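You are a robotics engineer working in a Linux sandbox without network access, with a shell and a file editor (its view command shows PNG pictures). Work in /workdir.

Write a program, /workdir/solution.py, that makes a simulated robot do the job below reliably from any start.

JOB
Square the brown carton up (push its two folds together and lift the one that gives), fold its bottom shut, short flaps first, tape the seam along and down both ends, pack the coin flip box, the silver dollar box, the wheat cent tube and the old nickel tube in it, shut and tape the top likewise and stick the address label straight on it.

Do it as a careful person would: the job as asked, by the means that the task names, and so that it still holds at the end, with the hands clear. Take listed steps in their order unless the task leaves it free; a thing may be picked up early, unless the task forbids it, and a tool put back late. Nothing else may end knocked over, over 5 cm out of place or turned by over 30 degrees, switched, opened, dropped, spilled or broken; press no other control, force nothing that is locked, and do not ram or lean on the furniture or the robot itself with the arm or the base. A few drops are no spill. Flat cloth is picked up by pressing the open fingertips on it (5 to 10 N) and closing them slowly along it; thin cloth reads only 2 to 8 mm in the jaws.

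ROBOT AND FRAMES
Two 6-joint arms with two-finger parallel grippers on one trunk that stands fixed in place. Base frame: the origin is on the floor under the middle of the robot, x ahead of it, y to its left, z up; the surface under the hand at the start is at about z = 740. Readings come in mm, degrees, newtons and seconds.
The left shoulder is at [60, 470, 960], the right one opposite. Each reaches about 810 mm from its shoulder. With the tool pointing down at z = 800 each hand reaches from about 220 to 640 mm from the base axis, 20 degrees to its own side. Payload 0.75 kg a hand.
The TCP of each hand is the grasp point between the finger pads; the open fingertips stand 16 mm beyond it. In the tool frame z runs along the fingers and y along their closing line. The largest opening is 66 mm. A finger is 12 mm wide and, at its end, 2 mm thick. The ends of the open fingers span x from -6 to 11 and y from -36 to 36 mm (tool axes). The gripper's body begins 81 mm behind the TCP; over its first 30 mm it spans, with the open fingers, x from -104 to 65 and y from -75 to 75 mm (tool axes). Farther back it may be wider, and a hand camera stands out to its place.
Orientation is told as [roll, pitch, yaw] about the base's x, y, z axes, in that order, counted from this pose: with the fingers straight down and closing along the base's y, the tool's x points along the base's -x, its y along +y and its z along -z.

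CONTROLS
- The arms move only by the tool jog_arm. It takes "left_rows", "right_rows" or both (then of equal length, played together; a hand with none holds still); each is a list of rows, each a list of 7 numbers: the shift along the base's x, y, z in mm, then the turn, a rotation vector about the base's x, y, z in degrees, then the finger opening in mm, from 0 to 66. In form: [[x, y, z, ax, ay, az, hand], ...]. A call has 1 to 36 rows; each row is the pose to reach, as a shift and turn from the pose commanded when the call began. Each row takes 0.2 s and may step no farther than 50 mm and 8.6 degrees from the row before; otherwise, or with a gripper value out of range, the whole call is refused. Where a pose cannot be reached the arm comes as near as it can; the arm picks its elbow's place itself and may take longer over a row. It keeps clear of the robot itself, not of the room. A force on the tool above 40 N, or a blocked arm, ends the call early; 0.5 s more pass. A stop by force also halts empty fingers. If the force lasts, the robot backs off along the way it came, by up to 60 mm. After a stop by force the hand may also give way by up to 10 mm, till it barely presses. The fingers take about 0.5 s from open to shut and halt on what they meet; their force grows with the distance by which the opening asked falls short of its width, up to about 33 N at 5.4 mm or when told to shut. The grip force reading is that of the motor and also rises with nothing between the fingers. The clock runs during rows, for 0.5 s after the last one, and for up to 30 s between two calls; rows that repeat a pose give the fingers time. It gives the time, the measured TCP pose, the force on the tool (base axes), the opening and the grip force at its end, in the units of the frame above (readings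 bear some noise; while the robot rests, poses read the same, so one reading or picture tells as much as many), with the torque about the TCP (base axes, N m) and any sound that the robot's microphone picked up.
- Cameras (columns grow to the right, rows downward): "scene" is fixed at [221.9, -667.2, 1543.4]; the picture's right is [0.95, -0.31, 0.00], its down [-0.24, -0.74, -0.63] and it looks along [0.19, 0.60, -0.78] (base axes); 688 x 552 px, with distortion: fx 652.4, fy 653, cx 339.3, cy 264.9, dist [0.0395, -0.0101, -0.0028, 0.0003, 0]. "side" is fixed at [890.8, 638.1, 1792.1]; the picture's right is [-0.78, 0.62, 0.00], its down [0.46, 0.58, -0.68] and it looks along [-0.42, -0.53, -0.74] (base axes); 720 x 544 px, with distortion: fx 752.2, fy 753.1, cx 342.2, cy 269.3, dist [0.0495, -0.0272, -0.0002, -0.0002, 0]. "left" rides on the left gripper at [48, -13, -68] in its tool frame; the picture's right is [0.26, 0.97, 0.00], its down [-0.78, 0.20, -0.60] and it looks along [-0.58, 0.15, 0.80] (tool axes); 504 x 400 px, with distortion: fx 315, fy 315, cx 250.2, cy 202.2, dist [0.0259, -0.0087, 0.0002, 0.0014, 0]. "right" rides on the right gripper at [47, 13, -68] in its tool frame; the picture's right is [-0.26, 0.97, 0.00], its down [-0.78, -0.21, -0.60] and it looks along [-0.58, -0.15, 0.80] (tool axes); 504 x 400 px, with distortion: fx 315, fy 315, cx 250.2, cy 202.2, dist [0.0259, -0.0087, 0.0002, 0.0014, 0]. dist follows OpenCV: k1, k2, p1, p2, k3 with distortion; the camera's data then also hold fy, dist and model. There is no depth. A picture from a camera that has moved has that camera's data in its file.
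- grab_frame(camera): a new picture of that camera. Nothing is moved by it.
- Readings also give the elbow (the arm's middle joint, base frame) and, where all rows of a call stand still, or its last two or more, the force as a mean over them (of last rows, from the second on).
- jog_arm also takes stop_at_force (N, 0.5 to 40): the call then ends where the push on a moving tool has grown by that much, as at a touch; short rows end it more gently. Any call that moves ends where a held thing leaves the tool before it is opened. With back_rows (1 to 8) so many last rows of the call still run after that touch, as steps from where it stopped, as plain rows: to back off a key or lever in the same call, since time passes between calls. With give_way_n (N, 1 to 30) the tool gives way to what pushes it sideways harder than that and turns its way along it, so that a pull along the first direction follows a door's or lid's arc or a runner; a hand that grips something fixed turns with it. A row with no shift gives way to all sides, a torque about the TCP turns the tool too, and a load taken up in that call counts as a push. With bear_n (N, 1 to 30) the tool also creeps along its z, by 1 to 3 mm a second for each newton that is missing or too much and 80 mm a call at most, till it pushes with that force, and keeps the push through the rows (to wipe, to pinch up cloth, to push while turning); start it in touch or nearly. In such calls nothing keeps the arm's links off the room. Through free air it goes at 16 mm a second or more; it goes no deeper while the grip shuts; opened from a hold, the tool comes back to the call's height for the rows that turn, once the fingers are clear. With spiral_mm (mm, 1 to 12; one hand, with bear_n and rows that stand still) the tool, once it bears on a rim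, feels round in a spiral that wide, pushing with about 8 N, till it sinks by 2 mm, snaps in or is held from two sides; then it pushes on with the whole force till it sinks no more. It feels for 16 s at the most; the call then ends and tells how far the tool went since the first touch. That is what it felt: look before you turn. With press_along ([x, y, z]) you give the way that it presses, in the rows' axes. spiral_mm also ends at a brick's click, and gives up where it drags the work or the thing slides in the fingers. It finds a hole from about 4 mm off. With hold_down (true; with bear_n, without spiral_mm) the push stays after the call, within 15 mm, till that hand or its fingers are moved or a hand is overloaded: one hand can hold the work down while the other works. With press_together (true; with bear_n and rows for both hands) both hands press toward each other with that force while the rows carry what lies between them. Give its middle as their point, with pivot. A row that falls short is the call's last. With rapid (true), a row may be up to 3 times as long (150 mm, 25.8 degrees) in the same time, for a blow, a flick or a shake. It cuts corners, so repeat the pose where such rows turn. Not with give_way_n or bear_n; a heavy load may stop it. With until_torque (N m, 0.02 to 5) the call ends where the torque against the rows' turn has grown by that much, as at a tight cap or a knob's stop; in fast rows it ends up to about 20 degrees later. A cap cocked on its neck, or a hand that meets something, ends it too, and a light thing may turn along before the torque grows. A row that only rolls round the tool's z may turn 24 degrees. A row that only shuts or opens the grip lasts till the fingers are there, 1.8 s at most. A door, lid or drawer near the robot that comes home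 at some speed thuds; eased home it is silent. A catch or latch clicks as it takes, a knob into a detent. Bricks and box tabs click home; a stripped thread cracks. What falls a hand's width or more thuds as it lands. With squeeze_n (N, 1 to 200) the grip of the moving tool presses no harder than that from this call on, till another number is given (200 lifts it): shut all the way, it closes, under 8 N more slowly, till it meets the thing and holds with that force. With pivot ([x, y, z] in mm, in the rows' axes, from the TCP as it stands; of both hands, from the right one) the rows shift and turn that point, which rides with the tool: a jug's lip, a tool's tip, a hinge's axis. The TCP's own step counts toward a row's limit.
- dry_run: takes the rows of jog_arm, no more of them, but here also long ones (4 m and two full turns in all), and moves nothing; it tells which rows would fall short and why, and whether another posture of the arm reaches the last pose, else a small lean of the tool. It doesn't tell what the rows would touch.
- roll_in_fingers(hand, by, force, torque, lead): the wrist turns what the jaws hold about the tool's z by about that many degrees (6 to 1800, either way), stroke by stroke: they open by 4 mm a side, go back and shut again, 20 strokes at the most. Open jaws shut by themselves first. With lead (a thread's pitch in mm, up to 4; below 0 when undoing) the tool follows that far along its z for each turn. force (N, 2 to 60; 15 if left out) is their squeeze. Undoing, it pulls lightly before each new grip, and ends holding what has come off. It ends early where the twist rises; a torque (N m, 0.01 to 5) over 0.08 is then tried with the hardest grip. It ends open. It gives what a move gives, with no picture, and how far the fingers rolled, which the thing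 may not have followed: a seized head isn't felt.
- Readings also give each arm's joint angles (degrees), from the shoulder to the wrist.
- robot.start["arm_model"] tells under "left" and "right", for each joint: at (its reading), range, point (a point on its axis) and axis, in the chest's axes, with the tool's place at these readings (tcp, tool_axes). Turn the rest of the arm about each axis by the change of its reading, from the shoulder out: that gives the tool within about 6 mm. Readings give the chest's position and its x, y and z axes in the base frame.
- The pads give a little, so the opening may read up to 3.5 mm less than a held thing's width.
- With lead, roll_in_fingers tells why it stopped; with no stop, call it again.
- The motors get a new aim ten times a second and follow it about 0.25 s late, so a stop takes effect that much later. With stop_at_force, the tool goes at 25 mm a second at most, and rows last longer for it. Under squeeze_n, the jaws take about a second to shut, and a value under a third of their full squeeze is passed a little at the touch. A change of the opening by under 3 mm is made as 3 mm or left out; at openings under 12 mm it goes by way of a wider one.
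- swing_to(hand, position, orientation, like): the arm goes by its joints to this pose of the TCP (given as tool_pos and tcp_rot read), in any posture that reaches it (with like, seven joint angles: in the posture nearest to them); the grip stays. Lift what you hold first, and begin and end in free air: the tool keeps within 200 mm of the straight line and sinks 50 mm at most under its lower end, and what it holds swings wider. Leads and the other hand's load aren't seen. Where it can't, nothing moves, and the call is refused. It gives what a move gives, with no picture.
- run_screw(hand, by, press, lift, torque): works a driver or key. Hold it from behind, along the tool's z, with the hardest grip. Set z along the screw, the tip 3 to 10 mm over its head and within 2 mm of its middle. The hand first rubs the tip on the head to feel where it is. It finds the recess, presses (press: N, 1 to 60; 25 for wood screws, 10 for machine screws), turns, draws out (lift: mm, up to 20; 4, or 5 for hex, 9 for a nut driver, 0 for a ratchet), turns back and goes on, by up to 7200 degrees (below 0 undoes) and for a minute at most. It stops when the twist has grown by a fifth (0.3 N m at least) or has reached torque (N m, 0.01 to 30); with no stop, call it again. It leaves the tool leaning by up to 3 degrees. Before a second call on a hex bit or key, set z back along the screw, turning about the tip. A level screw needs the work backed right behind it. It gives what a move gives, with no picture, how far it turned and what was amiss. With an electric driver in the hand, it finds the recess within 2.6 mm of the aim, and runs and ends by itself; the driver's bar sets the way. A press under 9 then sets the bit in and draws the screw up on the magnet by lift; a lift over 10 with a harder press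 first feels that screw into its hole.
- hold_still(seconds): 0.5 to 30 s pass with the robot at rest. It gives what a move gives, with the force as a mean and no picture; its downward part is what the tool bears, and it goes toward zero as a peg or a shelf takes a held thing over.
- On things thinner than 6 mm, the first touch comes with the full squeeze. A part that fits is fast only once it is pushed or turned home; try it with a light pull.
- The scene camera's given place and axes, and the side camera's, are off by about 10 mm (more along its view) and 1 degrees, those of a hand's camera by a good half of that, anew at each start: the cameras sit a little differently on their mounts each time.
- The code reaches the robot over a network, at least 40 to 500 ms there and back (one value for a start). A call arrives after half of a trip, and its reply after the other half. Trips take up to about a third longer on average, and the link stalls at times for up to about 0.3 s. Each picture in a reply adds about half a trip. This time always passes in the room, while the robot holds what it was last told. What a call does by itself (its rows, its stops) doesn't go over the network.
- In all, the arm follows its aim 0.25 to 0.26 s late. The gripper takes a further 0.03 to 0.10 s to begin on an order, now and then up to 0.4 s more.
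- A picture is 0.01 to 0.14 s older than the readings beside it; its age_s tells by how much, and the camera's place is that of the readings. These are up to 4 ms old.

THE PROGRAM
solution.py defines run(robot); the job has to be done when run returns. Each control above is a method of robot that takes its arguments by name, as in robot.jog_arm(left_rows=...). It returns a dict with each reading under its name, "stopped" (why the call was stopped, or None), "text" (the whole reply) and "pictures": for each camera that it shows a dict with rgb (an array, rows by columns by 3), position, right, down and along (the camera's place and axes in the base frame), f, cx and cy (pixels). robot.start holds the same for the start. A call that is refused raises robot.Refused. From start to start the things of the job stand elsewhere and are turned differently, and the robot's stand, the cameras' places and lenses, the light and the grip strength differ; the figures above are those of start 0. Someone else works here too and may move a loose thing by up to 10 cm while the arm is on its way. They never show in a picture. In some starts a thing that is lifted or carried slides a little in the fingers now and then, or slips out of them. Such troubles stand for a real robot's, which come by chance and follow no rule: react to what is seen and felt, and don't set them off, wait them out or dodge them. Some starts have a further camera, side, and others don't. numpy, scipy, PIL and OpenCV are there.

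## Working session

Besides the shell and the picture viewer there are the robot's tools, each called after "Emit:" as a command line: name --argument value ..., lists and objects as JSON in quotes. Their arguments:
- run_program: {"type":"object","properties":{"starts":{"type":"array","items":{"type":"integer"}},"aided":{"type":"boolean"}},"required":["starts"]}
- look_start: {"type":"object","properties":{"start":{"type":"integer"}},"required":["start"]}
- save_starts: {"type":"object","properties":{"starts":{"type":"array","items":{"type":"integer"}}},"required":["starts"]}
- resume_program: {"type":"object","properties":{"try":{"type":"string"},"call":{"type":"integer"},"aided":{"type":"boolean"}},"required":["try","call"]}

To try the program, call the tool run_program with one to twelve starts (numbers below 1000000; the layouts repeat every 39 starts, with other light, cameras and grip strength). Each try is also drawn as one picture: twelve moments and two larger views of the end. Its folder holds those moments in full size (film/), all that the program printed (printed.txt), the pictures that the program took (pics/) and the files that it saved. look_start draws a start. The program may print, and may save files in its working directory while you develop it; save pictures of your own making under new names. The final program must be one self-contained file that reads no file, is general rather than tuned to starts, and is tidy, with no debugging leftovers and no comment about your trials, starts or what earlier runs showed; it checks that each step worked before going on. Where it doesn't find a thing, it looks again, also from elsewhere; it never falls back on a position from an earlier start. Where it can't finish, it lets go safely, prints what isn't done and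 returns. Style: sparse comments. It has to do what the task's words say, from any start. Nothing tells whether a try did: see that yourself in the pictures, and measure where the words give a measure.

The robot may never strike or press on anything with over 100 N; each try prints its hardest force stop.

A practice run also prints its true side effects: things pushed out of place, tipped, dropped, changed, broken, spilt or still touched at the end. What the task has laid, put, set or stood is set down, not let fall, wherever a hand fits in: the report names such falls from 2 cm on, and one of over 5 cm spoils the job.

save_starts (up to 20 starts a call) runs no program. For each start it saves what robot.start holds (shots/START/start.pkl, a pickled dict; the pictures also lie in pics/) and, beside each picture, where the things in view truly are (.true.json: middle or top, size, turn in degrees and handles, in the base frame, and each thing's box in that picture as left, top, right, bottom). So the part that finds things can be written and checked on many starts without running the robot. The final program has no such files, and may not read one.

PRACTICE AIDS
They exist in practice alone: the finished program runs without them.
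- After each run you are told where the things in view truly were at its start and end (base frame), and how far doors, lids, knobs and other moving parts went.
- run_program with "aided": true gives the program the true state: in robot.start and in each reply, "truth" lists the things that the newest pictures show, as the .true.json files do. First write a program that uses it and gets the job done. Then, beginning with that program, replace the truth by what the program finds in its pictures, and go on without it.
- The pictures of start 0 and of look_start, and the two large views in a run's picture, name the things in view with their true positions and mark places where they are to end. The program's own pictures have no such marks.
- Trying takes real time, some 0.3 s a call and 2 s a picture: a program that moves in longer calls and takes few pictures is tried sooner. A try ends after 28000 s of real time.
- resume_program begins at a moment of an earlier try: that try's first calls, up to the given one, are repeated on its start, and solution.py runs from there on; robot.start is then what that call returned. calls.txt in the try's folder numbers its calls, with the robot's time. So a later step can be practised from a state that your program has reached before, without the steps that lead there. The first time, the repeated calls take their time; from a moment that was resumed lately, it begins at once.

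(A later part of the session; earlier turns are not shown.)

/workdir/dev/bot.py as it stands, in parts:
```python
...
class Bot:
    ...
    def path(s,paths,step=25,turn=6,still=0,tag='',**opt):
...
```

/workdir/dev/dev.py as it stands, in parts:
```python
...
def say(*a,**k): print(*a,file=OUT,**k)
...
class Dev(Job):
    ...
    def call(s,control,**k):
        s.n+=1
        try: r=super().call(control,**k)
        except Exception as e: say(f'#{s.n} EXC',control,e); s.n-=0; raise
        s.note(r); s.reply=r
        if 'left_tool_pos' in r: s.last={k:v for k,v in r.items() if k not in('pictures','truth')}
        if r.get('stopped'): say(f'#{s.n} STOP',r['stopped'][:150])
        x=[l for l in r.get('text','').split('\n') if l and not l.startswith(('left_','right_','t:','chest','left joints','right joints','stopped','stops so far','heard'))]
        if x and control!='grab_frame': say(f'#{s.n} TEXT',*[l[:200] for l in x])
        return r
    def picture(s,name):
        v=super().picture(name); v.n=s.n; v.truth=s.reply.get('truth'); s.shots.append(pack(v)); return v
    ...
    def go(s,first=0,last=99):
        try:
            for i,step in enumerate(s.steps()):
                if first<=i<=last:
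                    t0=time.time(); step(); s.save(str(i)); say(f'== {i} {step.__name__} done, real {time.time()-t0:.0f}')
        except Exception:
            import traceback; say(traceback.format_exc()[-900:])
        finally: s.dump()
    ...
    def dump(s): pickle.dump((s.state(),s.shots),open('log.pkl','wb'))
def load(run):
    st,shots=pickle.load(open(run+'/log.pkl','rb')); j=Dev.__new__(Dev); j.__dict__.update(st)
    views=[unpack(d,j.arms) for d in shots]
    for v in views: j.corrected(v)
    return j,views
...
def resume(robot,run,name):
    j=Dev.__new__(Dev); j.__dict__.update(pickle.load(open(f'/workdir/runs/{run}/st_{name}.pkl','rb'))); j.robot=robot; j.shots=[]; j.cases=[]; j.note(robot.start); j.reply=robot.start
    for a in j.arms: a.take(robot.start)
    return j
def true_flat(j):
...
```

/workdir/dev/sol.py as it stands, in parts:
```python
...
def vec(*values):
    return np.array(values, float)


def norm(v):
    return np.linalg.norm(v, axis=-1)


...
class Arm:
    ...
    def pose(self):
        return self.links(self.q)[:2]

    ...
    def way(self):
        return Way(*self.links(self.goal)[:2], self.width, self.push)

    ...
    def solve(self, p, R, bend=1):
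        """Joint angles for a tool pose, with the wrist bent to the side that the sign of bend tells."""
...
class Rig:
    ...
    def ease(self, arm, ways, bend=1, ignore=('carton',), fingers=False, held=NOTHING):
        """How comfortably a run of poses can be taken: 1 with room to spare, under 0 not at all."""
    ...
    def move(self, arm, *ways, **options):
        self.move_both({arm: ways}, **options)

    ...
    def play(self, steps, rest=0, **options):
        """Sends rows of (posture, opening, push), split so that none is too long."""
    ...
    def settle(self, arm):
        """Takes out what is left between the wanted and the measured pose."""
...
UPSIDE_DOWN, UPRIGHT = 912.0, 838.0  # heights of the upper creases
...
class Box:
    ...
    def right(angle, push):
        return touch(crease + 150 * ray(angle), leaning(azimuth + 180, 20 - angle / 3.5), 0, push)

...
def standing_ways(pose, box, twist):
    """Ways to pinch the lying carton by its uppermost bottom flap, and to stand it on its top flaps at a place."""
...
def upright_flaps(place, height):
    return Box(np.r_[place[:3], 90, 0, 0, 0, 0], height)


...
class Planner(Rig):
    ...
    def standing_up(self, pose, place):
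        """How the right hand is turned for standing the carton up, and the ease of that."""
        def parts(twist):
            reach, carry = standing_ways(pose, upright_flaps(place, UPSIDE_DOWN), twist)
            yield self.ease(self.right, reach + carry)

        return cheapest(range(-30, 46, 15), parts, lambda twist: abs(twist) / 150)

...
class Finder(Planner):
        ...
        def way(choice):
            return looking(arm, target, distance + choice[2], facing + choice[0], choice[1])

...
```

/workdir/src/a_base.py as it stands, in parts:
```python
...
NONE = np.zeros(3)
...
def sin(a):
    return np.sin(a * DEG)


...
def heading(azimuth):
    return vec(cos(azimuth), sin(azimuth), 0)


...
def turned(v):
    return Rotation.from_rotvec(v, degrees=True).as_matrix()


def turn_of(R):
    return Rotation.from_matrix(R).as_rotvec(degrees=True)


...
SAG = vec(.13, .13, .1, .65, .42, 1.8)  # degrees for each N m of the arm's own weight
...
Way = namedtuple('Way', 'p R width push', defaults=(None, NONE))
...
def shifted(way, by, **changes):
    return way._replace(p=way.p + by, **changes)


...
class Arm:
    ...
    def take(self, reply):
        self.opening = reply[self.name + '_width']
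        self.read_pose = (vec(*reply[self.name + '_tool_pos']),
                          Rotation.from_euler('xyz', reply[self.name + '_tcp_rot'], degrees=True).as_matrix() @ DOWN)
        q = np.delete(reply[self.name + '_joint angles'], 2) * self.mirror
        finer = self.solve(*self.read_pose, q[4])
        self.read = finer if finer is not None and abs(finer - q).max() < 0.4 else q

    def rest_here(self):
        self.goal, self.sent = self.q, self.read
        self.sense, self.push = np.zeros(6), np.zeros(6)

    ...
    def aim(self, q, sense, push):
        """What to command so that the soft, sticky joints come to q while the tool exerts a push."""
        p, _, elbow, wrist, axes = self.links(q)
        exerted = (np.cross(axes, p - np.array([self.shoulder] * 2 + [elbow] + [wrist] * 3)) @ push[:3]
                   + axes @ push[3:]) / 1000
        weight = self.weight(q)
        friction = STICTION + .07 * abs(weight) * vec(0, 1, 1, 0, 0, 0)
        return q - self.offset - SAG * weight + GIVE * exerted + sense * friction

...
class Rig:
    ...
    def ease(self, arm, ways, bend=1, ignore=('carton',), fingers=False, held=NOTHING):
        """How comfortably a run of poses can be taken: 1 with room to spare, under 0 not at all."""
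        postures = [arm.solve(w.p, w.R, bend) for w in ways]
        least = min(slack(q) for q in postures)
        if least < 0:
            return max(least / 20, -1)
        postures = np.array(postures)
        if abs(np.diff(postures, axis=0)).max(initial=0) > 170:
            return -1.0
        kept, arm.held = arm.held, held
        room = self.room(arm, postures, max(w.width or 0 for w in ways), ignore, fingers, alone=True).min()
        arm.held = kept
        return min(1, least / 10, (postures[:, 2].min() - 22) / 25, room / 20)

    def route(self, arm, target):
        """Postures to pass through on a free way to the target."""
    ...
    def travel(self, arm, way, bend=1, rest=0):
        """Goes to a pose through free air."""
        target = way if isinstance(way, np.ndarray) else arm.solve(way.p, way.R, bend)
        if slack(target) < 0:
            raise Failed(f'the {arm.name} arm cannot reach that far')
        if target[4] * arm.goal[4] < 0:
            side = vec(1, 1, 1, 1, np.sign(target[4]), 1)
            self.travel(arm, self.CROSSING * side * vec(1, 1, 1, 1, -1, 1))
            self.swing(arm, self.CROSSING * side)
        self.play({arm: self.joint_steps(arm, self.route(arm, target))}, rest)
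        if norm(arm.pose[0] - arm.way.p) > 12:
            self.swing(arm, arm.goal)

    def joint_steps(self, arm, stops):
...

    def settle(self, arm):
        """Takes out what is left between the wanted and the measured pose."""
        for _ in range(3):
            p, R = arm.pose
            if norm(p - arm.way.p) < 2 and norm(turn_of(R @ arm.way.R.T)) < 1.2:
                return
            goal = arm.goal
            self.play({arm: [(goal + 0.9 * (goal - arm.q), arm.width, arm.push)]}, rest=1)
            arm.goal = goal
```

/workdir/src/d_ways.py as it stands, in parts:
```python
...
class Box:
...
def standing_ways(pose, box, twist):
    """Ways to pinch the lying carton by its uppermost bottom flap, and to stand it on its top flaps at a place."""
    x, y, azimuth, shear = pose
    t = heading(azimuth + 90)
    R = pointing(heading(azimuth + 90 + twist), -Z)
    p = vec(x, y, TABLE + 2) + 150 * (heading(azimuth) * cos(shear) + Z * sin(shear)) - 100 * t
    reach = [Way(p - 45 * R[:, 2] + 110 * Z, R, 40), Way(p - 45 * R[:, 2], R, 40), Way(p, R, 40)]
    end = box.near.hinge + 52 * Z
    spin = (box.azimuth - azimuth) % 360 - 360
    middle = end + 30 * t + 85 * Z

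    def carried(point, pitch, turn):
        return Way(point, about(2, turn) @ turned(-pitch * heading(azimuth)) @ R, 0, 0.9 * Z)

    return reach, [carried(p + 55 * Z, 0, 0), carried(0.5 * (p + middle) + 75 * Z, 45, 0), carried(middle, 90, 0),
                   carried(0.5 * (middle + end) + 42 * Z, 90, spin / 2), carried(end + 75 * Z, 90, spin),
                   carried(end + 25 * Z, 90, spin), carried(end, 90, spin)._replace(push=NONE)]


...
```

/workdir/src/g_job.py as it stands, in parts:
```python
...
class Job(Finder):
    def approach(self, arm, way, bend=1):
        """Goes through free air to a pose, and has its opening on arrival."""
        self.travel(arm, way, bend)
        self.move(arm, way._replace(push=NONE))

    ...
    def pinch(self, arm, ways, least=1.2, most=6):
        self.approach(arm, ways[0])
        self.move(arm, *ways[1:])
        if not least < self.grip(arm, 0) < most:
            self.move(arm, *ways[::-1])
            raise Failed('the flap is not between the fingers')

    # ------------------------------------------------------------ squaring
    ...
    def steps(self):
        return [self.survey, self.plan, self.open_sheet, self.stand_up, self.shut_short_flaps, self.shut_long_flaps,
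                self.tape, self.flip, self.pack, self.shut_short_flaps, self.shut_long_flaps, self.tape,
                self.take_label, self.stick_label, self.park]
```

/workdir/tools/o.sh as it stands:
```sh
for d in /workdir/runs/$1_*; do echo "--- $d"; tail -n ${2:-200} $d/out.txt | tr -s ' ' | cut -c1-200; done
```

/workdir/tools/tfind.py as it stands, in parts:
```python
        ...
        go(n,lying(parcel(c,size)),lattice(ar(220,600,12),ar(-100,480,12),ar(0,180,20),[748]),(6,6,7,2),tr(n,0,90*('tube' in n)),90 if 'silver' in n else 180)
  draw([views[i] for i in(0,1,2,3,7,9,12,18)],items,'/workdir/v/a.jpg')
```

```bash
cd /workdir; python3 - <<'E'
import re
s=open('dev/dev.py').read()
s=s.replace("""        if x and control!='grab_frame': say(f'#{s.n} TEXT',*[l[:200] for l in x])
""","""        if x and control!='grab_frame': say(f'#{s.n} TEXT',*[l[:200] for l in x])
        if s.watch and control!='grab_frame': s.peek(*[a for a in s.arms if a.name+'_rows' in k])
""")
s=s.replace("""    def picture(s,name):""","""    watch=()
    def peek(s,*arms):
        n=s.n; T={}
        for c in s.watch:
            r=s.call('grab_frame',camera=c); T.update({t['name']:t for t in r.get('truth') or []})
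            cv2.imwrite(f'w_{n:04d}_{c}.jpg',r['pictures'][c]['rgb'][...,::-1])
        c=T.get('brown carton')
        say(f'#{n}',*[f"{a.name[0]} {a.pose[0]} w{a.opening:.1f} F{vec(*s.last[a.name+'_contact_force'])}" for a in arms],c and (c['centre'],c['yaw'],c['tilt']),' '.join(''.join(w[0] for w in k.split()[2:-1])+'%.0f'%t['now'] for k,t in T.items() if k.endswith('flap')))
    def picture(s,name):""")
open('dev/dev.py','w').write(s)
E
cat > tools/w.py <<'E'
import sys,glob,os,cv2,numpy as np
# w.py run cam x0 y0 x1 y1 scale cols [slice]
run=glob.glob('/workdir/runs/'+sys.argv[1]+'*')[0]; cam=sys.argv[2]; x0,y0,x1,y1=map(int,sys.argv[3:7]); sc=float(sys.argv[7]); cols=int(sys.argv[8])
os.path.exists('/workdir/v/a.jpg') and os.remove('/workdir/v/a.jpg')
f=sorted(glob.glob(run+f'/w_*_{cam}.jpg'))
sel=sys.argv[9] if len(sys.argv)>9 else ':'
f=eval('f['+sel+']') if ':' in sel else [x for x in f if int(os.path.basename(x)[2:6]) in eval('['+sel+']')]
ims=[]
for x in f:
    im=cv2.resize(cv2.imread(x)[y0:y1,x0:x1],None,fx=sc,fy=sc,interpolation=cv2.INTER_CUBIC if sc>1 else cv2.INTER_AREA); cv2.putText(im,os.path.basename(x)[2:6],(2,12),0,.45,(0,255,255),1); ims.append(im)
while len(ims)%cols: ims.append(ims[0]*0)
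cv2.imwrite('/workdir/v/a.jpg',np.vstack([np.hstack(ims[i:i+cols]) for i in range(0,len(ims),cols)]))
E
cat > solution.py <<'E'
import sys; sys.path.insert(0,'/workdir/dev')
from dev import *
def run(robot):
    j=resume(robot,'070_start0','2'); j.watch=('scene',); j.go(3,3)
E
cat tools/build.py
```

```text
import glob
src='\n\n'.join(open(f).read() for f in sorted(glob.glob('/workdir/src/[a-z]_*.py')))
open('/workdir/dev/sol.py','w').write(src); print(len(src.split('\n')),'lines')
```

Emit:
resume_program --try "070_start0" --call 80 --aided true

```text
start 0: the program ran to its end; ended at 210 s after 12 calls; force stops 0; side effects: none; picture: runs/071_start0/film.png
truly, at the start (base frame, mm): brown carton middle [442.0, -169.0, 742.0], turned -94.0 degrees; coin flip box middle [390.0, 138.0, 768.0], turned -101.0 degrees; brown carton inside top [400.0, -166.0, 818.0], turned -94.0 degrees; silver dollar box middle [300.0, 156.0, 761.0], turned -101.0 degrees; wheat cent tube middle [376.0, 288.0, 762.0], turned -101.0 degrees; old nickel tube middle [364.0, 229.0, 762.0], turned -101.0 degrees; address label middle [564.0, 96.0, 815.0], turned -111.0 degrees; goods board middle [360.0, 207.0, 744.0], turned -101.0 degrees; brown carton left bottom flap middle [362.0, -129.0, 748.0], turned to 0.0 degrees (shut 90.0, open 0.0); brown carton front bottom flap middle [356.0, -164.0, 742.0], turned to 0.0 degrees (shut 90.0, open 0.0); brown carton left wall middle [444.0, -134.0, 748.0], turned to 2.0 degrees (shut 90.0, open 0.0); brown carton back bottom flap middle [347.0, -313.0, 751.0], turned to 0.0 degrees (shut 90.0, open 0.0); brown carton back wall middle [433.0, -319.0, 751.0], turned to 178.0 degrees (shut 90.0, open 0.0);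 label feeder middle [588.0, 87.0, 777.0], turned -111.0 degrees; brown carton left top flap middle [526.0, -139.0, 748.0], turned to 0.0 degrees (shut 90.0, open 0.0); brown carton right bottom flap middle [348.0, -349.0, 744.0], turned to -0.0 degrees (shut 90.0, open 0.0)
truly, at the end (base frame, mm): brown carton middle [486.0, -157.0, 742.0], turned -92.0 degrees; coin flip box middle [390.0, 138.0, 768.0], turned -101.0 degrees; silver dollar box middle [300.0, 156.0, 761.0], turned -101.0 degrees; wheat cent tube middle [376.0, 288.0, 762.0], turned -101.0 degrees; old nickel tube middle [364.0, 229.0, 762.0], turned -101.0 degrees; address label middle [564.0, 96.0, 815.0], turned -111.0 degrees; brown carton back bottom flap middle [399.0, -172.0, 893.0], turned to 1.6 degrees (shut 90.0, open 0.0); brown carton back wall middle [485.0, -175.0, 894.0], turned to 97.2 degrees (shut 90.0, open 0.0); brown carton right bottom flap middle [399.0, -274.0, 818.0], turned to -0.0 degrees (shut 90.0, open 0.0); brown carton right wall middle [481.0, -278.0, 818.0], turned to 82.8 degrees (shut 90.0, open 0.0); brown carton left bottom flap middle [407.0, -52.0, 818.0], turned to 1.4 degrees (shut 90.0, open 0.0); brown carton front bottom flap middle [400.0, -153.0, 743.0], turned to 1.3 degrees (shut 90.0, open 0.0); brown carton back top flap middle [571.0, -178.0, 894.0], turned to 0.0 degrees (shut 90.0, open 0.0); brown carton left wall middle [490.0, -54.0, 818.0], turned to 82.8 degrees (shut 90.0, open 0.0); brown carton right top flap middle [564.0, -281.0, 818.0], turned to -0.0 degrees (shut 90.0, open 0.0); brown carton left top flap middle [572.0, -57.0, 818.0], turned to 0.0 degrees (shut 90.0, open 0.0)
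truly, parts that move: brown carton left bottom flap turns from 90 (shut) to 0 (open) degrees: 0 at the start, 0 to 3.4 on the way, 1.4 at the end; brown carton front bottom flap turns from 90 (shut) to 0 (open) degrees: 0 at the start, 0 to 1.5 on the way, 1.3 at the end; brown carton left wall turns from 90 (shut) to 0 (open) degrees: 2 at the start, 2 to 135 on the way, 82.8 at the end; brown carton back bottom flap turns from 90 (shut) to 0 (open) degrees: 0 at the start, -0.8 to 11.2 on the way, 1.6 at the end; brown carton back wall turns from 90 (shut) to 0 (open) degrees: 178 at the start, 45 to 178 on the way, 97.2 at the end; brown carton left top flap turns from 90 (shut) to 0 (open) degrees: 0 at the start, 0 to 0 on the way, 0 at the end; brown carton right bottom flap turns from 90 (shut) to 0 (open) degrees: -0 at the start, -0 to -0 on the way, -0 at the end; brown carton front top flap turns from 90 (shut) to 0 (open) degrees: 0 at the start, 0 to 0.6 on the way, 0.6 at the end
```

```bash
cd /workdir; sh tools/o.sh 071 | head -8; python3 tools/w.py 071 scene 60 100 560 480 0.8 3
```

```text
--- /workdir/runs/071_start0
#81 l [ 415.5 408.5 1124.7] w0.0 F[ 2.8 -0.4 1.4] ([442.0, -171.0, 742.0], -90.0, 0) bb-1 lb1 rb-0 bt0 fb0 lt0
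#83 r [ 300.8 -213. 1000.7] w0.0 F[-0.4 2. -0.5] ([442.0, -171.0, 742.0], -90.0, 0) bb-1 rb-0 lb1 bt0 fb0 rt-0
#85 r [ 299.2 -212. 999.8] w40.1 F[-0.4 2. 1.2] ([442.0, -171.0, 742.0], -90.0, 0) bb-1 rb-0 lb1 bt0 fb0 rt-0
#87 r [ 338.5 -187.2 900.2] w39.4 F[-2.4 -2.8 6.1] ([486.0, -157.0, 743.0], -92.0, 1) bb11 rb-0 fb2 lb1 bt0 rt-0
#89 r [ 339.5 -187.4 898.8] w0.0 F[-1.2 -1.3 2. ] ([486.0, -157.0, 742.0], -92.0, 0) bb1 rb-0 fb1 lb1 bt0 rt-0
#91 r [ 300.7 -212.8 1000.1] w40.1 F[ 0.2 -0.7 -4.4] ([486.0, -157.0, 742.0], -92.0, 0) bb2 rb-0 lb1 fb1 bt0 rt-0
Traceback (most recent call last):
```

View /workdir/v/a.jpg

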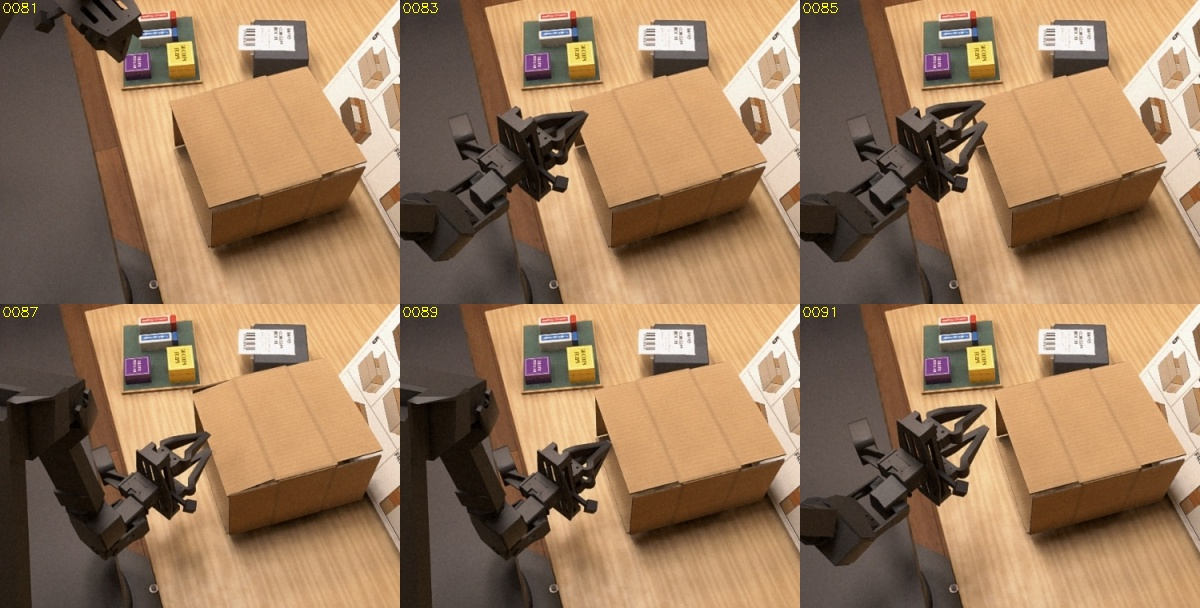

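```bash
cd /workdir; python3 - <<'E'
s=open('dev/dev.py').read()
s=s.replace("""    watch=()
""","""    def play(s,steps,rest=0,**k):
        super().play(steps,rest,**k)
        with open('rests.pkl','ab') as f:
            for a in steps: pickle.dump(dict(n=s.n,arm=a.name,goal=a.goal,sense=a.sense,push=a.push,sent=a.sent,read=a.read,offset=a.offset,rest=rest,held=len(a.held),rows=len(steps[a]),err=a.pose[0]-a.way.p),f)
    watch=()
""")
open('dev/dev.py','w').write(s)
s=open('src/g_job.py').read()
s=s.replace("""        self.approach(arm, ways[0])
        self.move(arm, *ways[1:])
        if not least""","""        self.approach(arm, ways[0])
        if ways[1:-1]:
            self.move(arm, *ways[1:-1])
        self.settle(arm)
        self.move(arm, ways[-1], step=15)
        if not least""")
open('src/g_job.py','w').write(s)
E
python3 tools/build.py
cat > tools/rests.py <<'E'
import sys,glob,pickle,numpy as np
np.set_printoptions(precision=1,suppress=True,linewidth=170)
def rests(pat):
    for f in sorted(glob.glob('/workdir/runs/'+pat+'*/rests.pkl')):
        with open(f,'rb') as h:
            while True:
                try: yield dict(pickle.load(h),run=f.split('/')[-2])
                except EOFError: break
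if __name__=='__main__':
    for r in rests(sys.argv[1]):
        if np.linalg.norm(r['err'])>float(sys.argv[2]) and (len(sys.argv)>3 or not r['push'].any()):
            print(r['n'],r['arm'][0],'r%d'%r['rest'],'n%d'%r['rows'],r['err'],'dq',r['read']+r['offset']-r['goal'],'s',r['sense'].round(0).astype(int),'q',r['goal'].round(0).astype(int))
E
```

```text
1815 lines
```

Emit:
resume_program --try "070_start0" --call 80 --aided true

```text
start 0: the program ran to its end; ended at 215 s after 20 calls; force stops 0; side effects: none; picture: runs/072_start0/film.png
truly, at the start (base frame, mm): brown carton middle [442.0, -169.0, 742.0], turned -94.0 degrees; coin flip box middle [390.0, 138.0, 768.0], turned -101.0 degrees; brown carton inside top [400.0, -166.0, 818.0], turned -94.0 degrees; silver dollar box middle [300.0, 156.0, 761.0], turned -101.0 degrees; wheat cent tube middle [376.0, 288.0, 762.0], turned -101.0 degrees; old nickel tube middle [364.0, 229.0, 762.0], turned -101.0 degrees; address label middle [564.0, 96.0, 815.0], turned -111.0 degrees; goods board middle [360.0, 207.0, 744.0], turned -101.0 degrees; brown carton left bottom flap middle [362.0, -129.0, 748.0], turned to 0.0 degrees (shut 90.0, open 0.0); brown carton front bottom flap middle [356.0, -164.0, 742.0], turned to 0.0 degrees (shut 90.0, open 0.0); brown carton left wall middle [444.0, -134.0, 748.0], turned to 2.0 degrees (shut 90.0, open 0.0); brown carton back bottom flap middle [347.0, -313.0, 751.0], turned to 0.0 degrees (shut 90.0, open 0.0); brown carton back wall middle [433.0, -319.0, 751.0], turned to 178.0 degrees (shut 90.0, open 0.0); label feeder middle [588.0, 87.0, 777.0], turned -111.0 degrees; brown carton left top flap middle [526.0, -139.0,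 748.0], turned to 0.0 degrees (shut 90.0, open 0.0); brown carton right bottom flap middle [348.0, -349.0, 744.0], turned to -0.0 degrees (shut 90.0, open 0.0)
truly, at the end (base frame, mm): brown carton middle [485.0, -160.0, 742.0], turned -93.0 degrees; coin flip box middle [390.0, 138.0, 768.0], turned -101.0 degrees; silver dollar box middle [300.0, 156.0, 761.0], turned -101.0 degrees; wheat cent tube middle [376.0, 288.0, 762.0], turned -101.0 degrees; old nickel tube middle [364.0, 229.0, 762.0], turned -101.0 degrees; address label middle [564.0, 96.0, 815.0], turned -111.0 degrees; brown carton back bottom flap middle [398.0, -173.0, 890.0], turned to 6.8 degrees (shut 90.0, open 0.0); brown carton back wall middle [484.0, -178.0, 894.0], turned to 97.2 degrees (shut 90.0, open 0.0); brown carton right bottom flap middle [396.0, -276.0, 818.0], turned to -0.0 degrees (shut 90.0, open 0.0); brown carton right wall middle [478.0, -281.0, 818.0], turned to 82.8 degrees (shut 90.0, open 0.0); brown carton left bottom flap middle [409.0, -54.0, 818.0], turned to 1.4 degrees (shut 90.0, open 0.0); brown carton front bottom flap middle [399.0, -155.0, 743.0], turned to 1.3 degrees (shut 90.0, open 0.0); brown carton back top flap middle [570.0, -184.0, 894.0], turned to 0.0 degrees (shut 90.0, open 0.0); brown carton left wall middle [491.0, -57.0, 818.0], turned to 82.8 degrees (shut 90.0, open 0.0); brown carton right top flap middle [560.0, -286.0, 818.0], turned to -0.0 degrees (shut 90.0, open 0.0); brown carton left top flap middle [574.0, -62.0, 818.0], turned to 0.0 degrees (shut 90.0, open 0.0)
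truly, parts that move: brown carton left bottom flap turns from 90 (shut) to 0 (open) degrees: 0 at the start, 0 to 1.4 on the way, 1.4 at the end; brown carton front bottom flap turns from 90 (shut) to 0 (open) degrees: 0 at the start, 0 to 2 on the way, 1.3 at the end; brown carton left wall turns from 90 (shut) to 0 (open) degrees: 2 at the start, 2 to 84.1 on the way, 82.8 at the end; brown carton back bottom flap turns from 90 (shut) to 0 (open) degrees: 0 at the start, -0.8 to 19.2 on the way, 6.8 at the end; brown carton back wall turns from 90 (shut) to 0 (open) degrees: 178 at the start, 95.9 to 178 on the way, 97.2 at the end; brown carton left top flap turns from 90 (shut) to 0 (open) degrees: 0 at the start, 0 to 0 on the way, 0 at the end; brown carton right bottom flap turns from 90 (shut) to 0 (open) degrees: -0 at the start, -0 to -0 on the way, -0 at the end; brown carton back top flap turns from 90 (shut) to 0 (open) degrees: 0 at the start, 0 to 0 on the way, 0 at the end
```

```bash
cd /workdir; sh tools/o.sh 072 | head -12; python3 tools/rests.py 072 0; python3 tools/w.py 072 scene 100 180 420 420 1.25 3 2:8
```

```text
--- /workdir/runs/072_start0
#81 l [ 415.8 408.8 1125.2] w0.0 F[ 3.8 -0.4 1.9] ([442.0, -171.0, 742.0], -90.0, 0) bb-1 lb1 rb-0 bt0 fb0 lt0 rt-0
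#83 r [ 301. -213.4 1001.5] w0.0 F[-0.2 1.4 0.9] ([442.0, -171.0, 742.0], -90.0, 0) bb-1 rb-0 lb1 bt0 fb0 rt-0 lt0
#85 r [ 299.3 -212. 999.9] w40.1 F[-0.2 1.3 3.1] ([442.0, -171.0, 742.0], -90.0, 0) bb-1 rb-0 lb1 bt0 fb0 rt-0 lt0
#87 r [ 298.8 -211.5 894.6] w39.1 F[-1.3 -2.1 7.3] ([442.0, -171.0, 743.0], -90.0, 1) bb16 rb-0 fb1 lb1 bt0 rt-0 lt0
#89 r [ 299.5 -211.3 889.9] w39.4 F[-3.5 -3.3 6.8] ([442.0, -171.0, 743.0], -90.0, 2) bb19 rb-0 fb2 lb1 bt0 rt-0 lt0
#91 r [ 301.3 -212.1 894.8] w39.4 F[ 0.4 -0.2 -3.1] ([443.0, -171.0, 742.0], -90.0, 0) bb16 rb-0 fb1 lb1 bt0 rt-0 lt0
#93 r [ 299.8 -211.3 890.7] w39.4 F[-1. 0.3 5.8] ([443.0, -171.0, 743.0], -90.0, 1) bb19 rb-0 fb1 lb1 bt0 rt-0 lt0
#95 r [ 337.6 -189.5 893.9] w39.4 F[-2.4 -2.6 -0.8] ([485.0, -160.0, 743.0], -93.0, 2) bb16 rb-0 fb2 lb1 bt0 rt-0 lt0
#97 r [ 338.6 -189.4 895. ] w0.0 F[-1. -1.3 0.9] ([485.0, -160.0, 742.0], -93.0, 0) bb6 rb-0 fb1 lb1 bt0 rt-0 lt0
#99 r [ 299.9 -214.3 999.4] w40.1 F[ 0.8 0.9 -4.4] ([485.0, -160.0, 742.0], -93.0, 0) bb7 rb-0 lb1 fb1 bt0 rt-0 lt0
Traceback (most recent call last):
82 l r2 n18 [ 1.3 -0.8  0.3] dq [-0.1  0.3 -0.4 -0.   0.1 -0.1] s [ 1 -1  1 -1  1  1] q [-8 -9 89 -3 85 70]
84 r r0 n21 [ 0.2 -0.7  0.7] dq [ 0.2 -0.1 -0.1  0.7  0.1 -0.2] s [ 1  1  1 -1 -1  1] q [  66   -6  158 -140   67   72]
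86 r r1 n1 [-1.5  0.7 -0.9] dq [ 0.3  0.2  0.2 -0.1  0.2  0.5] s [ 1  1  1 -1 -1  1] q [  66   -6  158 -140   67   72]
88 r r1 n5 [-2.   1.2  3.8] dq [ 0.6 -0.6  0.1  0.5  0.1 -0.4] s [ 1  1 -1  0  1  1] q [  66   30  156 -144   95   94]
90 r r1 n1 [-3.   2.5  2.4] dq [ 0.7  0.   0.   0.1  0.8 -0. ] s [-1  1 -1 -1  0  1] q [  66   31  156 -144   95   94]
92 r r1 n1 [-0.5  1.8  3.2] dq [ 0.3 -0.2 -0.2  0.3  0.4  0.1] s [-1 -1  0  1 -1 -1] q [  66   30  156 -144   94   93]
94 r r1 n1 [-0.4  1.9  3.5] dq [ 0.3 -0.6 -0.1  0.3 -0.1 -0.3] s [-1  1  0 -1  0  0] q [  66   31  156 -144   95   94]
96 r r1 n3 [-2.   0.4  3.1] dq [ 0.5 -0.5  0.2  0.5  0.1 -0.1] s [-1 -1 -1 -1 -1 -1] q [  59   30  149 -151   89   89]
98 r r2 n1 [-1.   0.5  4.2] dq [ 0.3 -0.4  0.1  0.3  0.4 -0. ] s [-1 -1 -1 -1 -1 -1] q [  59   30  149 -151   89   89]
100 r r1 n8 [-0.9 -1.6 -1.4] dq [-0.2  0.2  0.5 -0.7  0.5  0.6] s [ 1 -1 -1  1 -1 -1] q [  66   -6  158 -140   67   72]
```

View /workdir/v/a.jpg

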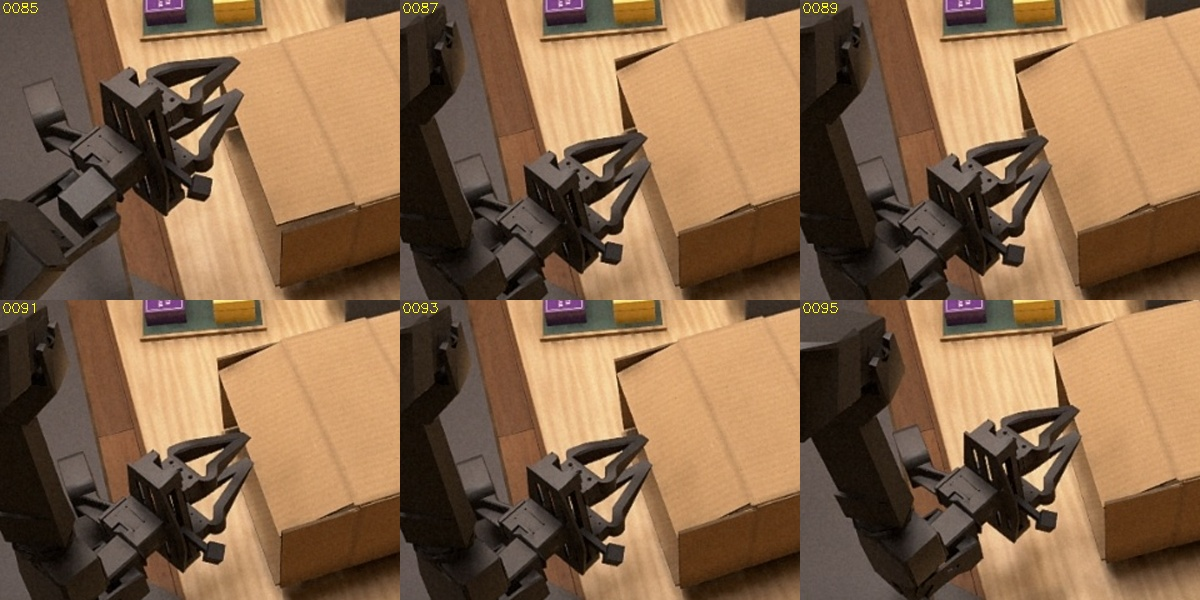

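```bash
cd /workdir; python3 - <<'E'
s=open('src/a_base.py').read()
a=s.index('    def settle(self, arm):')
s=s[:a]+'''    def settle(self, arm):
        """Takes out what is left between the wanted and the measured pose."""
        for _ in range(3):
            p, R = arm.pose
            if norm(p - arm.way.p) < 2.5 and norm(turn_of(R @ arm.way.R.T)) < 1.5:
                return
            short = arm.goal - arm.q
            arm.trim = np.clip(arm.trim + 0.7 * short, -2, 2)
            arm.sense = np.clip(arm.sense + short / 0.3, -1, 1)
            self.play({arm: [(arm.goal, arm.width, arm.push)]}, rest=1)
'''
s=s.replace("self.sense, self.push = np.zeros(6), np.zeros(6)","self.sense, self.trim, self.push = np.zeros((3, 6))")
s=s.replace("return q - self.offset - SAG","return q + self.trim - self.offset - SAG")
s=s.replace("""        self.play({arm: self.joint_steps(arm, self.route(arm, target))}, rest)""","""        arm.trim = np.zeros(6)
        self.play({arm: self.joint_steps(arm, self.route(arm, target))}, rest)""")
open('src/a_base.py','w').write(s)
s=open('src/d_ways.py').read()
s=s.replace("""    reach = [Way(p - 45 * R[:, 2] + 110 * Z, R, 40), Way(p - 45 * R[:, 2], R, 40), Way(p, R, 40)]""","""    before = Way(p - 40 * R[:, 2] - 22 * t, R, 40)
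    reach = [shifted(before, 70 * Z), before, Way(p, R, 40)]""")
open('src/d_ways.py','w').write(s)
s=open('dev/dev.py').read()
s=s.replace("    for a in j.arms: a.take(robot.start)\n","    for a in j.arms: a.take(robot.start); a.__dict__.setdefault('trim',np.zeros(6))\n")
open('dev/dev.py','w').write(s)
E
python3 tools/build.py
cat > solution.py <<'E'
import sys; sys.path.insert(0,'/workdir/dev')
from dev import *
def run(robot):
    j=resume(robot,'070_start0','2'); j.go(3,6)
E
```

```text
1818 lines
```

Emit:
resume_program --try "070_start0" --call 80 --aided true

```text
start 0: the program ran to its end; ended at 206 s after 6 calls; force stops 0; side effects: swap carton back bottom is still touched; picture: runs/073_start0/film.png
truly, at the start (base frame, mm): brown carton middle [442.0, -169.0, 742.0], turned -94.0 degrees; coin flip box middle [390.0, 138.0, 768.0], turned -101.0 degrees; brown carton inside top [400.0, -166.0, 818.0], turned -94.0 degrees; silver dollar box middle [300.0, 156.0, 761.0], turned -101.0 degrees; wheat cent tube middle [376.0, 288.0, 762.0], turned -101.0 degrees; old nickel tube middle [364.0, 229.0, 762.0], turned -101.0 degrees; address label middle [564.0, 96.0, 815.0], turned -111.0 degrees; goods board middle [360.0, 207.0, 744.0], turned -101.0 degrees; brown carton left bottom flap middle [362.0, -129.0, 748.0], turned to 0.0 degrees (shut 90.0, open 0.0); brown carton front bottom flap middle [356.0, -164.0, 742.0], turned to 0.0 degrees (shut 90.0, open 0.0); brown carton left wall middle [444.0, -134.0, 748.0], turned to 2.0 degrees (shut 90.0, open 0.0); brown carton back bottom flap middle [347.0, -313.0, 751.0], turned to 0.0 degrees (shut 90.0, open 0.0); brown carton back wall middle [433.0, -319.0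, 751.0], turned to 178.0 degrees (shut 90.0, open 0.0); label feeder middle [588.0, 87.0, 777.0], turned -111.0 degrees; brown carton left top flap middle [526.0, -139.0, 748.0], turned to 0.0 degrees (shut 90.0, open 0.0); brown carton right bottom flap middle [348.0, -349.0, 744.0], turned to -0.0 degrees (shut 90.0, open 0.0)
truly, at the end (base frame, mm): brown carton middle [442.0, -171.0, 742.0], turned -90.0 degrees; coin flip box middle [390.0, 138.0, 768.0], turned -101.0 degrees; brown carton inside top [400.0, -172.0, 818.0], turned -90.0 degrees; silver dollar box middle [300.0, 156.0, 761.0], turned -101.0 degrees; wheat cent tube middle [376.0, 288.0, 762.0], turned -101.0 degrees; old nickel tube middle [364.0, 229.0, 762.0], turned -101.0 degrees; address label middle [564.0, 96.0, 815.0], turned -111.0 degrees; brown carton back bottom flap middle [356.0, -191.0, 894.0], turned to 1.1 degrees (shut 90.0, open 0.0); brown carton back wall middle [442.0, -190.0, 894.0], turned to 97.2 degrees (shut 90.0, open 0.0); brown carton right bottom flap middle [361.0, -293.0, 818.0], turned to -0.0 degrees (shut 90.0, open 0.0); brown carton left bottom flap middle [359.0, -71.0, 818.0], turned to 1.4 degrees (shut 90.0, open 0.0); brown carton front bottom flap middle [356.0, -172.0, 742.0], turned to 0.1 degrees (shut 90.0, open 0.0); brown carton right wall middle [443.0, -293.0, 818.0], turned to 82.8 degrees (shut 90.0, open 0.0); brown carton left wall middle [441.0, -69.0, 818.0], turned to 82.8 degrees (shut 90.0, open 0.0); brown carton back top flap middle [529.0, -189.0, 894.0], turned to 0.0 degrees (shut 90.0, open 0.0); brown carton right top flap middle [526.0, -292.0, 818.0], turned to -0.0 degrees (shut 90.0, open 0.0)
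truly, parts that move: brown carton left bottom flap turns from 90 (shut) to 0 (open) degrees: 0 at the start, 0 to 1.4 on the way, 1.4 at the end; brown carton front bottom flap turns from 90 (shut) to 0 (open) degrees: 0 at the start, 0 to 0.1 on the way, 0.1 at the end; brown carton left wall turns from 90 (shut) to 0 (open) degrees: 2 at the start, 2 to 82.8 on the way, 82.8 at the end; brown carton back bottom flap turns from 90 (shut) to 0 (open) degrees: 0 at the start, -0.8 to 1.1 on the way, 1.1 at the end; brown carton back wall turns from 90 (shut) to 0 (open) degrees: 178 at the start, 97.2 to 178 on the way, 97.2 at the end; brown carton left top flap turns from 90 (shut) to 0 (open) degrees: 0 at the start, 0 to 0 on the way, 0 at the end; brown carton right bottom flap turns from 90 (shut) to 0 (open) degrees: -0 at the start, -0 to -0 on the way, -0 at the end; brown carton back top flap turns from 90 (shut) to 0 (open) degrees: 0 at the start, 0 to 0 on the way, 0 at the end
```

```bash
cd /workdir; sh tools/o.sh 073 12; python3 - <<'E'
import sys; sys.path.insert(0,'/workdir/tools'); sys.path.insert(0,'/workdir/dev')
import os; os.chdir('/tmp')
from dev import *
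j=Dev.__new__(Dev); j.__dict__.update(pickle.load(open('/workdir/runs/070_start0/st_2.pkl','rb')))
print(j.place,j.sleeve)
box=upright_flaps(j.place,UPSIDE_DOWN)
for tw in range(-30,61,15):
    reach,carry=standing_ways(j.sleeve,box,tw)
    print(tw,j.ease(j.right,reach+carry))
    if tw in (15,30,45):
      for w in reach+carry: print('   ',j.right.solve(w.p,w.R))
print(j.standing_up(j.sleeve,j.place))
E
```

```text
--- /workdir/runs/073_start0
 t0=time.time(); step(); s.save(str(i)); say(f'== {i} {step.__name__} done, real {time.time()-t0:.0f}')
 ~~~~^^
 File "/workdir/dev/sol.py", line 1565, in stand_up
 self.move(right, *carry[:-1], step=15, turn=4)
 ~~~~~~~~~^^^^^^^^^^^^^^^^^^^^^^^^^^^^^^^^^^^^^
 File "/workdir/dev/sol.py", line 357, in move
 self.move_both({arm: ways}, **options)
 ~~~~~~~~~~~~~~^^^^^^^^^^^^^^^^^^^^^^^^
 File "/workdir/dev/sol.py", line 373, in move_both
 raise Failed(f'the {arm.name} arm cannot follow that line')
sol.Failed: the right arm cannot follow that line

[ 428. -156.  127.] [ 439.5 -170.3  -89.6   82.8]
-30 -0.07980116158419222
-15 -0.6749522908925542
0 -0.7733303771707696
15 -0.6566049124238276
    [  83.1   11.   149.2 -111.1   82.6   71.6]
    [  83.1   29.8  147.  -112.3   88.8   87.1]
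    [  69.1   30.4  142.  -126.1   85.6   83.9]
    [  69.1   17.   144.  -124.8   78.8   74.5]
    [ 52.1 -12.6 118.9 -38.1  37.5 -21.3]
    [ 32.7   8.2  83.   12.8  80.9 -58.9]
    [42.6  2.5 90.5 -6.3 73.4 25. ]
    [ 48.2  11.   81.1 -14.7  90.9 101.4]
    [ 48.2  12.1  89.1 -14.9  82.  103.7]
    [ 48.2  13.2  92.5 -15.1  77.7 104.9]
30 -0.08078739585452581
    [  72.3    6.3  159.5 -137.2   79.5   80.4]
    [  72.3   30.4  156.7 -137.9   95.3   94.8]
    [  59.1   29.7  148.8 -151.3   88.7   89.3]
    [  59.1   14.3  151.  -150.5   77.1   82.8]
    [ 42.9 -16.7 125.6  -7.9  19.1 -54. ]
    [ 26.5   3.9  92.4  28.2  71.7 -70.1]
    [ 46.   -5.3 103.4 -16.1  55.8  33.4]
    [ 54.6  13.6  81.2 -28.6  94.5 107.7]
    [ 54.6  15.2  88.6 -28.5  86.6 112. ]
    [ 54.6  16.5  91.6 -28.7  82.8 114.1]
45 -0.21370611032813117
    [  50.7    4.1  164.5 -174.6   78.7   88.9]
    [  50.7   32.   161.3 -174.5  103.2   91.3]
    [ 44.7  29.7 151.2 179.3  91.   90. ]
    [ 44.7  13.4 153.5 179.3  76.9  90.2]
    [  32.3  -16.3  129.9   67.5   21.4 -132.7]
    [ 20.6   1.9 101.1  46.3  66.6 -85. ]
    [ 49.8 -10.8 115.5 -34.5  40.1  50.8]
    [ 59.7  17.2  82.1 -41.3  98.9 112.8]
    [ 59.7  19.5  88.4 -40.8  92.4 118.5]
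    [ 59.7  21.1  90.9 -40.7  89.3 121.3]
60 -1.0
(-30, np.float64(-0.07980116158419222))
```

```bash
cd /workdir; python3 - <<'E'
s=open('src/d_ways.py').read()
s=s.replace("""    before = Way(p - 40 * R[:, 2] - 22 * t, R, 40)
    reach = [shifted(before, 70 * Z), before, Way(p, R, 40)]""","""    before = Way(p - 25 * R[:, 2] - 22 * t + 7 * Z, turned(-25 * heading(azimuth + twist)) @ R, 44)
    reach = [shifted(before, 70 * Z), before, Way(p, R, 44)]""")
s=s.replace("""    return reach, [carried(p + 55 * Z, 0, 0), carried(0.5 * (p + middle) + 75 * Z, 45, 0), carried(middle, 90, 0),
                   carried(0.5 * (middle + end) + 42 * Z, 90, spin / 2), carried(end + 75 * Z, 90, spin),
                   carried(end + 25 * Z, 90, spin), carried(end, 90, spin)._replace(push=NONE)]""",
"""    carry = [carried(p + 55 * Z + k * (middle - p - 55 * Z) + 48 * sin(180 * k) * Z, 90 * k, 0) for k in np.linspace(0, 1, 7)]
    carry += [carried(0.5 * (middle + end) + 42 * Z, 90, spin / 2), carried(end + 75 * Z, 90, spin)]
    return reach, carry + [carried(end + 25 * Z, 90, spin), carried(end, 90, spin)._replace(push=NONE)]""")
open('src/d_ways.py','w').write(s)
s=open('src/a_base.py').read()
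s=s.replace("""        if abs(np.diff(postures, axis=0)).max(initial=0) > 170:""","""        if abs(np.diff(postures, axis=0)).max(initial=0) > 130:""")
open('src/a_base.py','w').write(s)
E
python3 tools/build.py;  python3 - <<'E'
import sys; sys.path.insert(0,'/workdir/tools'); sys.path.insert(0,'/workdir/dev')
import os; os.chdir('/tmp')
from dev import *
j=Dev.__new__(Dev); j.__dict__.update(pickle.load(open('/workdir/runs/070_start0/st_2.pkl','rb')))
box=upright_flaps(j.place,UPSIDE_DOWN)
for tw in range(-30,61,15):
    reach,carry=standing_ways(j.sleeve,box,tw)
    print(tw,j.ease(j.right,reach+carry))
    if tw in (0,):
      for w in reach+carry: print('   ',j.right.solve(w.p,w.R),j.ease(j.right,[w]))
print(j.standing_up(j.sleeve,j.place))
E
```

```text
1818 lines
-30 -0.07980116158419222
-15 0.8902371280880743
0 0.8902371280880743
    [ 79.6   1.1 132.4 -78.   65.5  38.5] 1
    [ 79.6  13.2 135.4 -85.2  63.3  55.1] 1
    [  74.1   32.6  132.4 -105.8   85.8   75.6] 0.8902371280880743
    [  74.1   21.1  134.1 -104.9   83.2   66.1] 1
    [ 70.8   4.7 131.2 -93.3  65.7  44. ] 1
    [ 65.4  -4.1 122.3 -71.2  56.   15.6] 1
    [ 58.5  -5.5 110.5 -45.7  57.1 -12.2] 1
    [ 51.2  -1.8  98.  -25.1  66.  -32.5] 1
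    [ 44.4   5.2  85.6 -10.6  78.4 -44.9] 1
    [ 38.5  14.3  73.1   0.   92.5 -51.9] 1
    [39.8 11.9 76.7  0.  91.4 21.1] 1
    [41.1  9.6 81.8 -0.  88.7 94.1] 1
    [41.1 10.6 90.  -0.  79.5 94.1] 1
    [41.1 11.6 93.4 -0.  75.  94.1] 1
15 0.8902371280880743
30 0.8688282554841413
45 -0.21370611032813117
60 -1.0
(0, np.float64(0.8902371280880743))
```

Emit:
resume_program --try "070_start0" --call 80 --aided true

```text
start 0: the program ran to its end; ended at 537 s after 147 calls; force stops 0; side effects: none; picture: runs/074_start0/film.png
truly, at the start (base frame, mm): brown carton middle [442.0, -169.0, 742.0], turned -94.0 degrees; coin flip box middle [390.0, 138.0, 768.0], turned -101.0 degrees; brown carton inside top [400.0, -166.0, 818.0], turned -94.0 degrees; silver dollar box middle [300.0, 156.0, 761.0], turned -101.0 degrees; wheat cent tube middle [376.0, 288.0, 762.0], turned -101.0 degrees; old nickel tube middle [364.0, 229.0, 762.0], turned -101.0 degrees; address label middle [564.0, 96.0, 815.0], turned -111.0 degrees; goods board middle [360.0, 207.0, 744.0], turned -101.0 degrees; brown carton left bottom flap middle [362.0, -129.0, 748.0], turned to 0.0 degrees (shut 90.0, open 0.0); brown carton front bottom flap middle [356.0, -164.0, 742.0], turned to 0.0 degrees (shut 90.0, open 0.0); brown carton left wall middle [444.0, -134.0, 748.0], turned to 2.0 degrees (shut 90.0, open 0.0); brown carton back bottom flap middle [347.0, -313.0, 751.0], turned to 0.0 degrees (shut 90.0, open 0.0); brown carton back wall middle [433.0, -319.0, 751.0], turned to 178.0 degrees (shut 90.0, open 0.0); label feeder middle [588.0, 87.0, 777.0], turned -111.0 degrees; brown carton left top flap middle [526.0, -139.0, 748.0], turned to 0.0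 degrees (shut 90.0, open 0.0); brown carton right bottom flap middle [348.0, -349.0, 744.0], turned to -0.0 degrees (shut 90.0, open 0.0)
truly, at the end (base frame, mm): brown carton middle [506.0, -116.0, 864.0], turned 123.0 degrees; coin flip box middle [390.0, 138.0, 768.0], turned -101.0 degrees; brown carton inside top [441.0, -158.0, 906.0], turned 123.0 degrees; silver dollar box middle [300.0, 156.0, 761.0], turned -101.0 degrees; wheat cent tube middle [376.0, 288.0, 762.0], turned -101.0 degrees; old nickel tube middle [364.0, 229.0, 762.0], turned -101.0 degrees; address label middle [564.0, 96.0, 815.0], turned -111.0 degrees; brown carton right bottom flap middle [398.0, -94.0, 908.0], turned to 90.7 degrees (shut 90.0, open 0.0); brown carton right wall middle [379.0, -61.0, 864.0], turned to 87.4 degrees (shut 90.0, open 0.0); brown carton back bottom flap middle [405.0, -173.0, 912.0], turned to 90.1 degrees (shut 90.0, open 0.0); brown carton back wall middle [373.0, -194.0, 864.0], turned to 92.6 degrees (shut 90.0, open 0.0); brown carton front bottom flap middle [474.0, -137.0, 912.0], turned to 90.3 degrees (shut 90.0, open 0.0); brown carton left bottom flap middle [481.0, -216.0, 908.0], turned to 90.6 degrees (shut 90.0, open 0.0); brown carton right top flap middle [379.0, -61.0, 782.0], turned to -0.0 degrees (shut 90.0, open 0.0); brown carton left wall middle [500.0, -249.0, 864.0], turned to 87.4 degrees (shut 90.0, open 0.0); brown carton back top flap middle [373.0, -194.0, 778.0], turned to 0.4 degrees (shut 90.0, open 0.0)
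truly, parts that move: brown carton left bottom flap turns from 90 (shut) to 0 (open) degrees: 0 at the start, 0 to 153.5 on the way, 90.6 at the end; brown carton front bottom flap turns from 90 (shut) to 0 (open) degrees: 0 at the start, -2.5 to 90.3 on the way, 90.3 at the end; brown carton left wall turns from 90 (shut) to 0 (open) degrees: 2 at the start, 2 to 87.9 on the way, 87.4 at the end; brown carton back bottom flap turns from 90 (shut) to 0 (open) degrees: 0 at the start, -1.7 to 90.3 on the way, 90.1 at the end; brown carton back wall turns from 90 (shut) to 0 (open) degrees: 178 at the start, 92.1 to 178 on the way, 92.6 at the end; brown carton left top flap turns from 90 (shut) to 0 (open) degrees: 0 at the start, 0 to 0 on the way, -0 at the end; brown carton right bottom flap turns from 90 (shut) to 0 (open) degrees: -0 at the start, -1.1 to 153.5 on the way, 90.7 at the end; brown carton back top flap turns from 90 (shut) to 0 (open) degrees: 0 at the start, -2.1 to 1.1 on the way, 0.4 at the end
```

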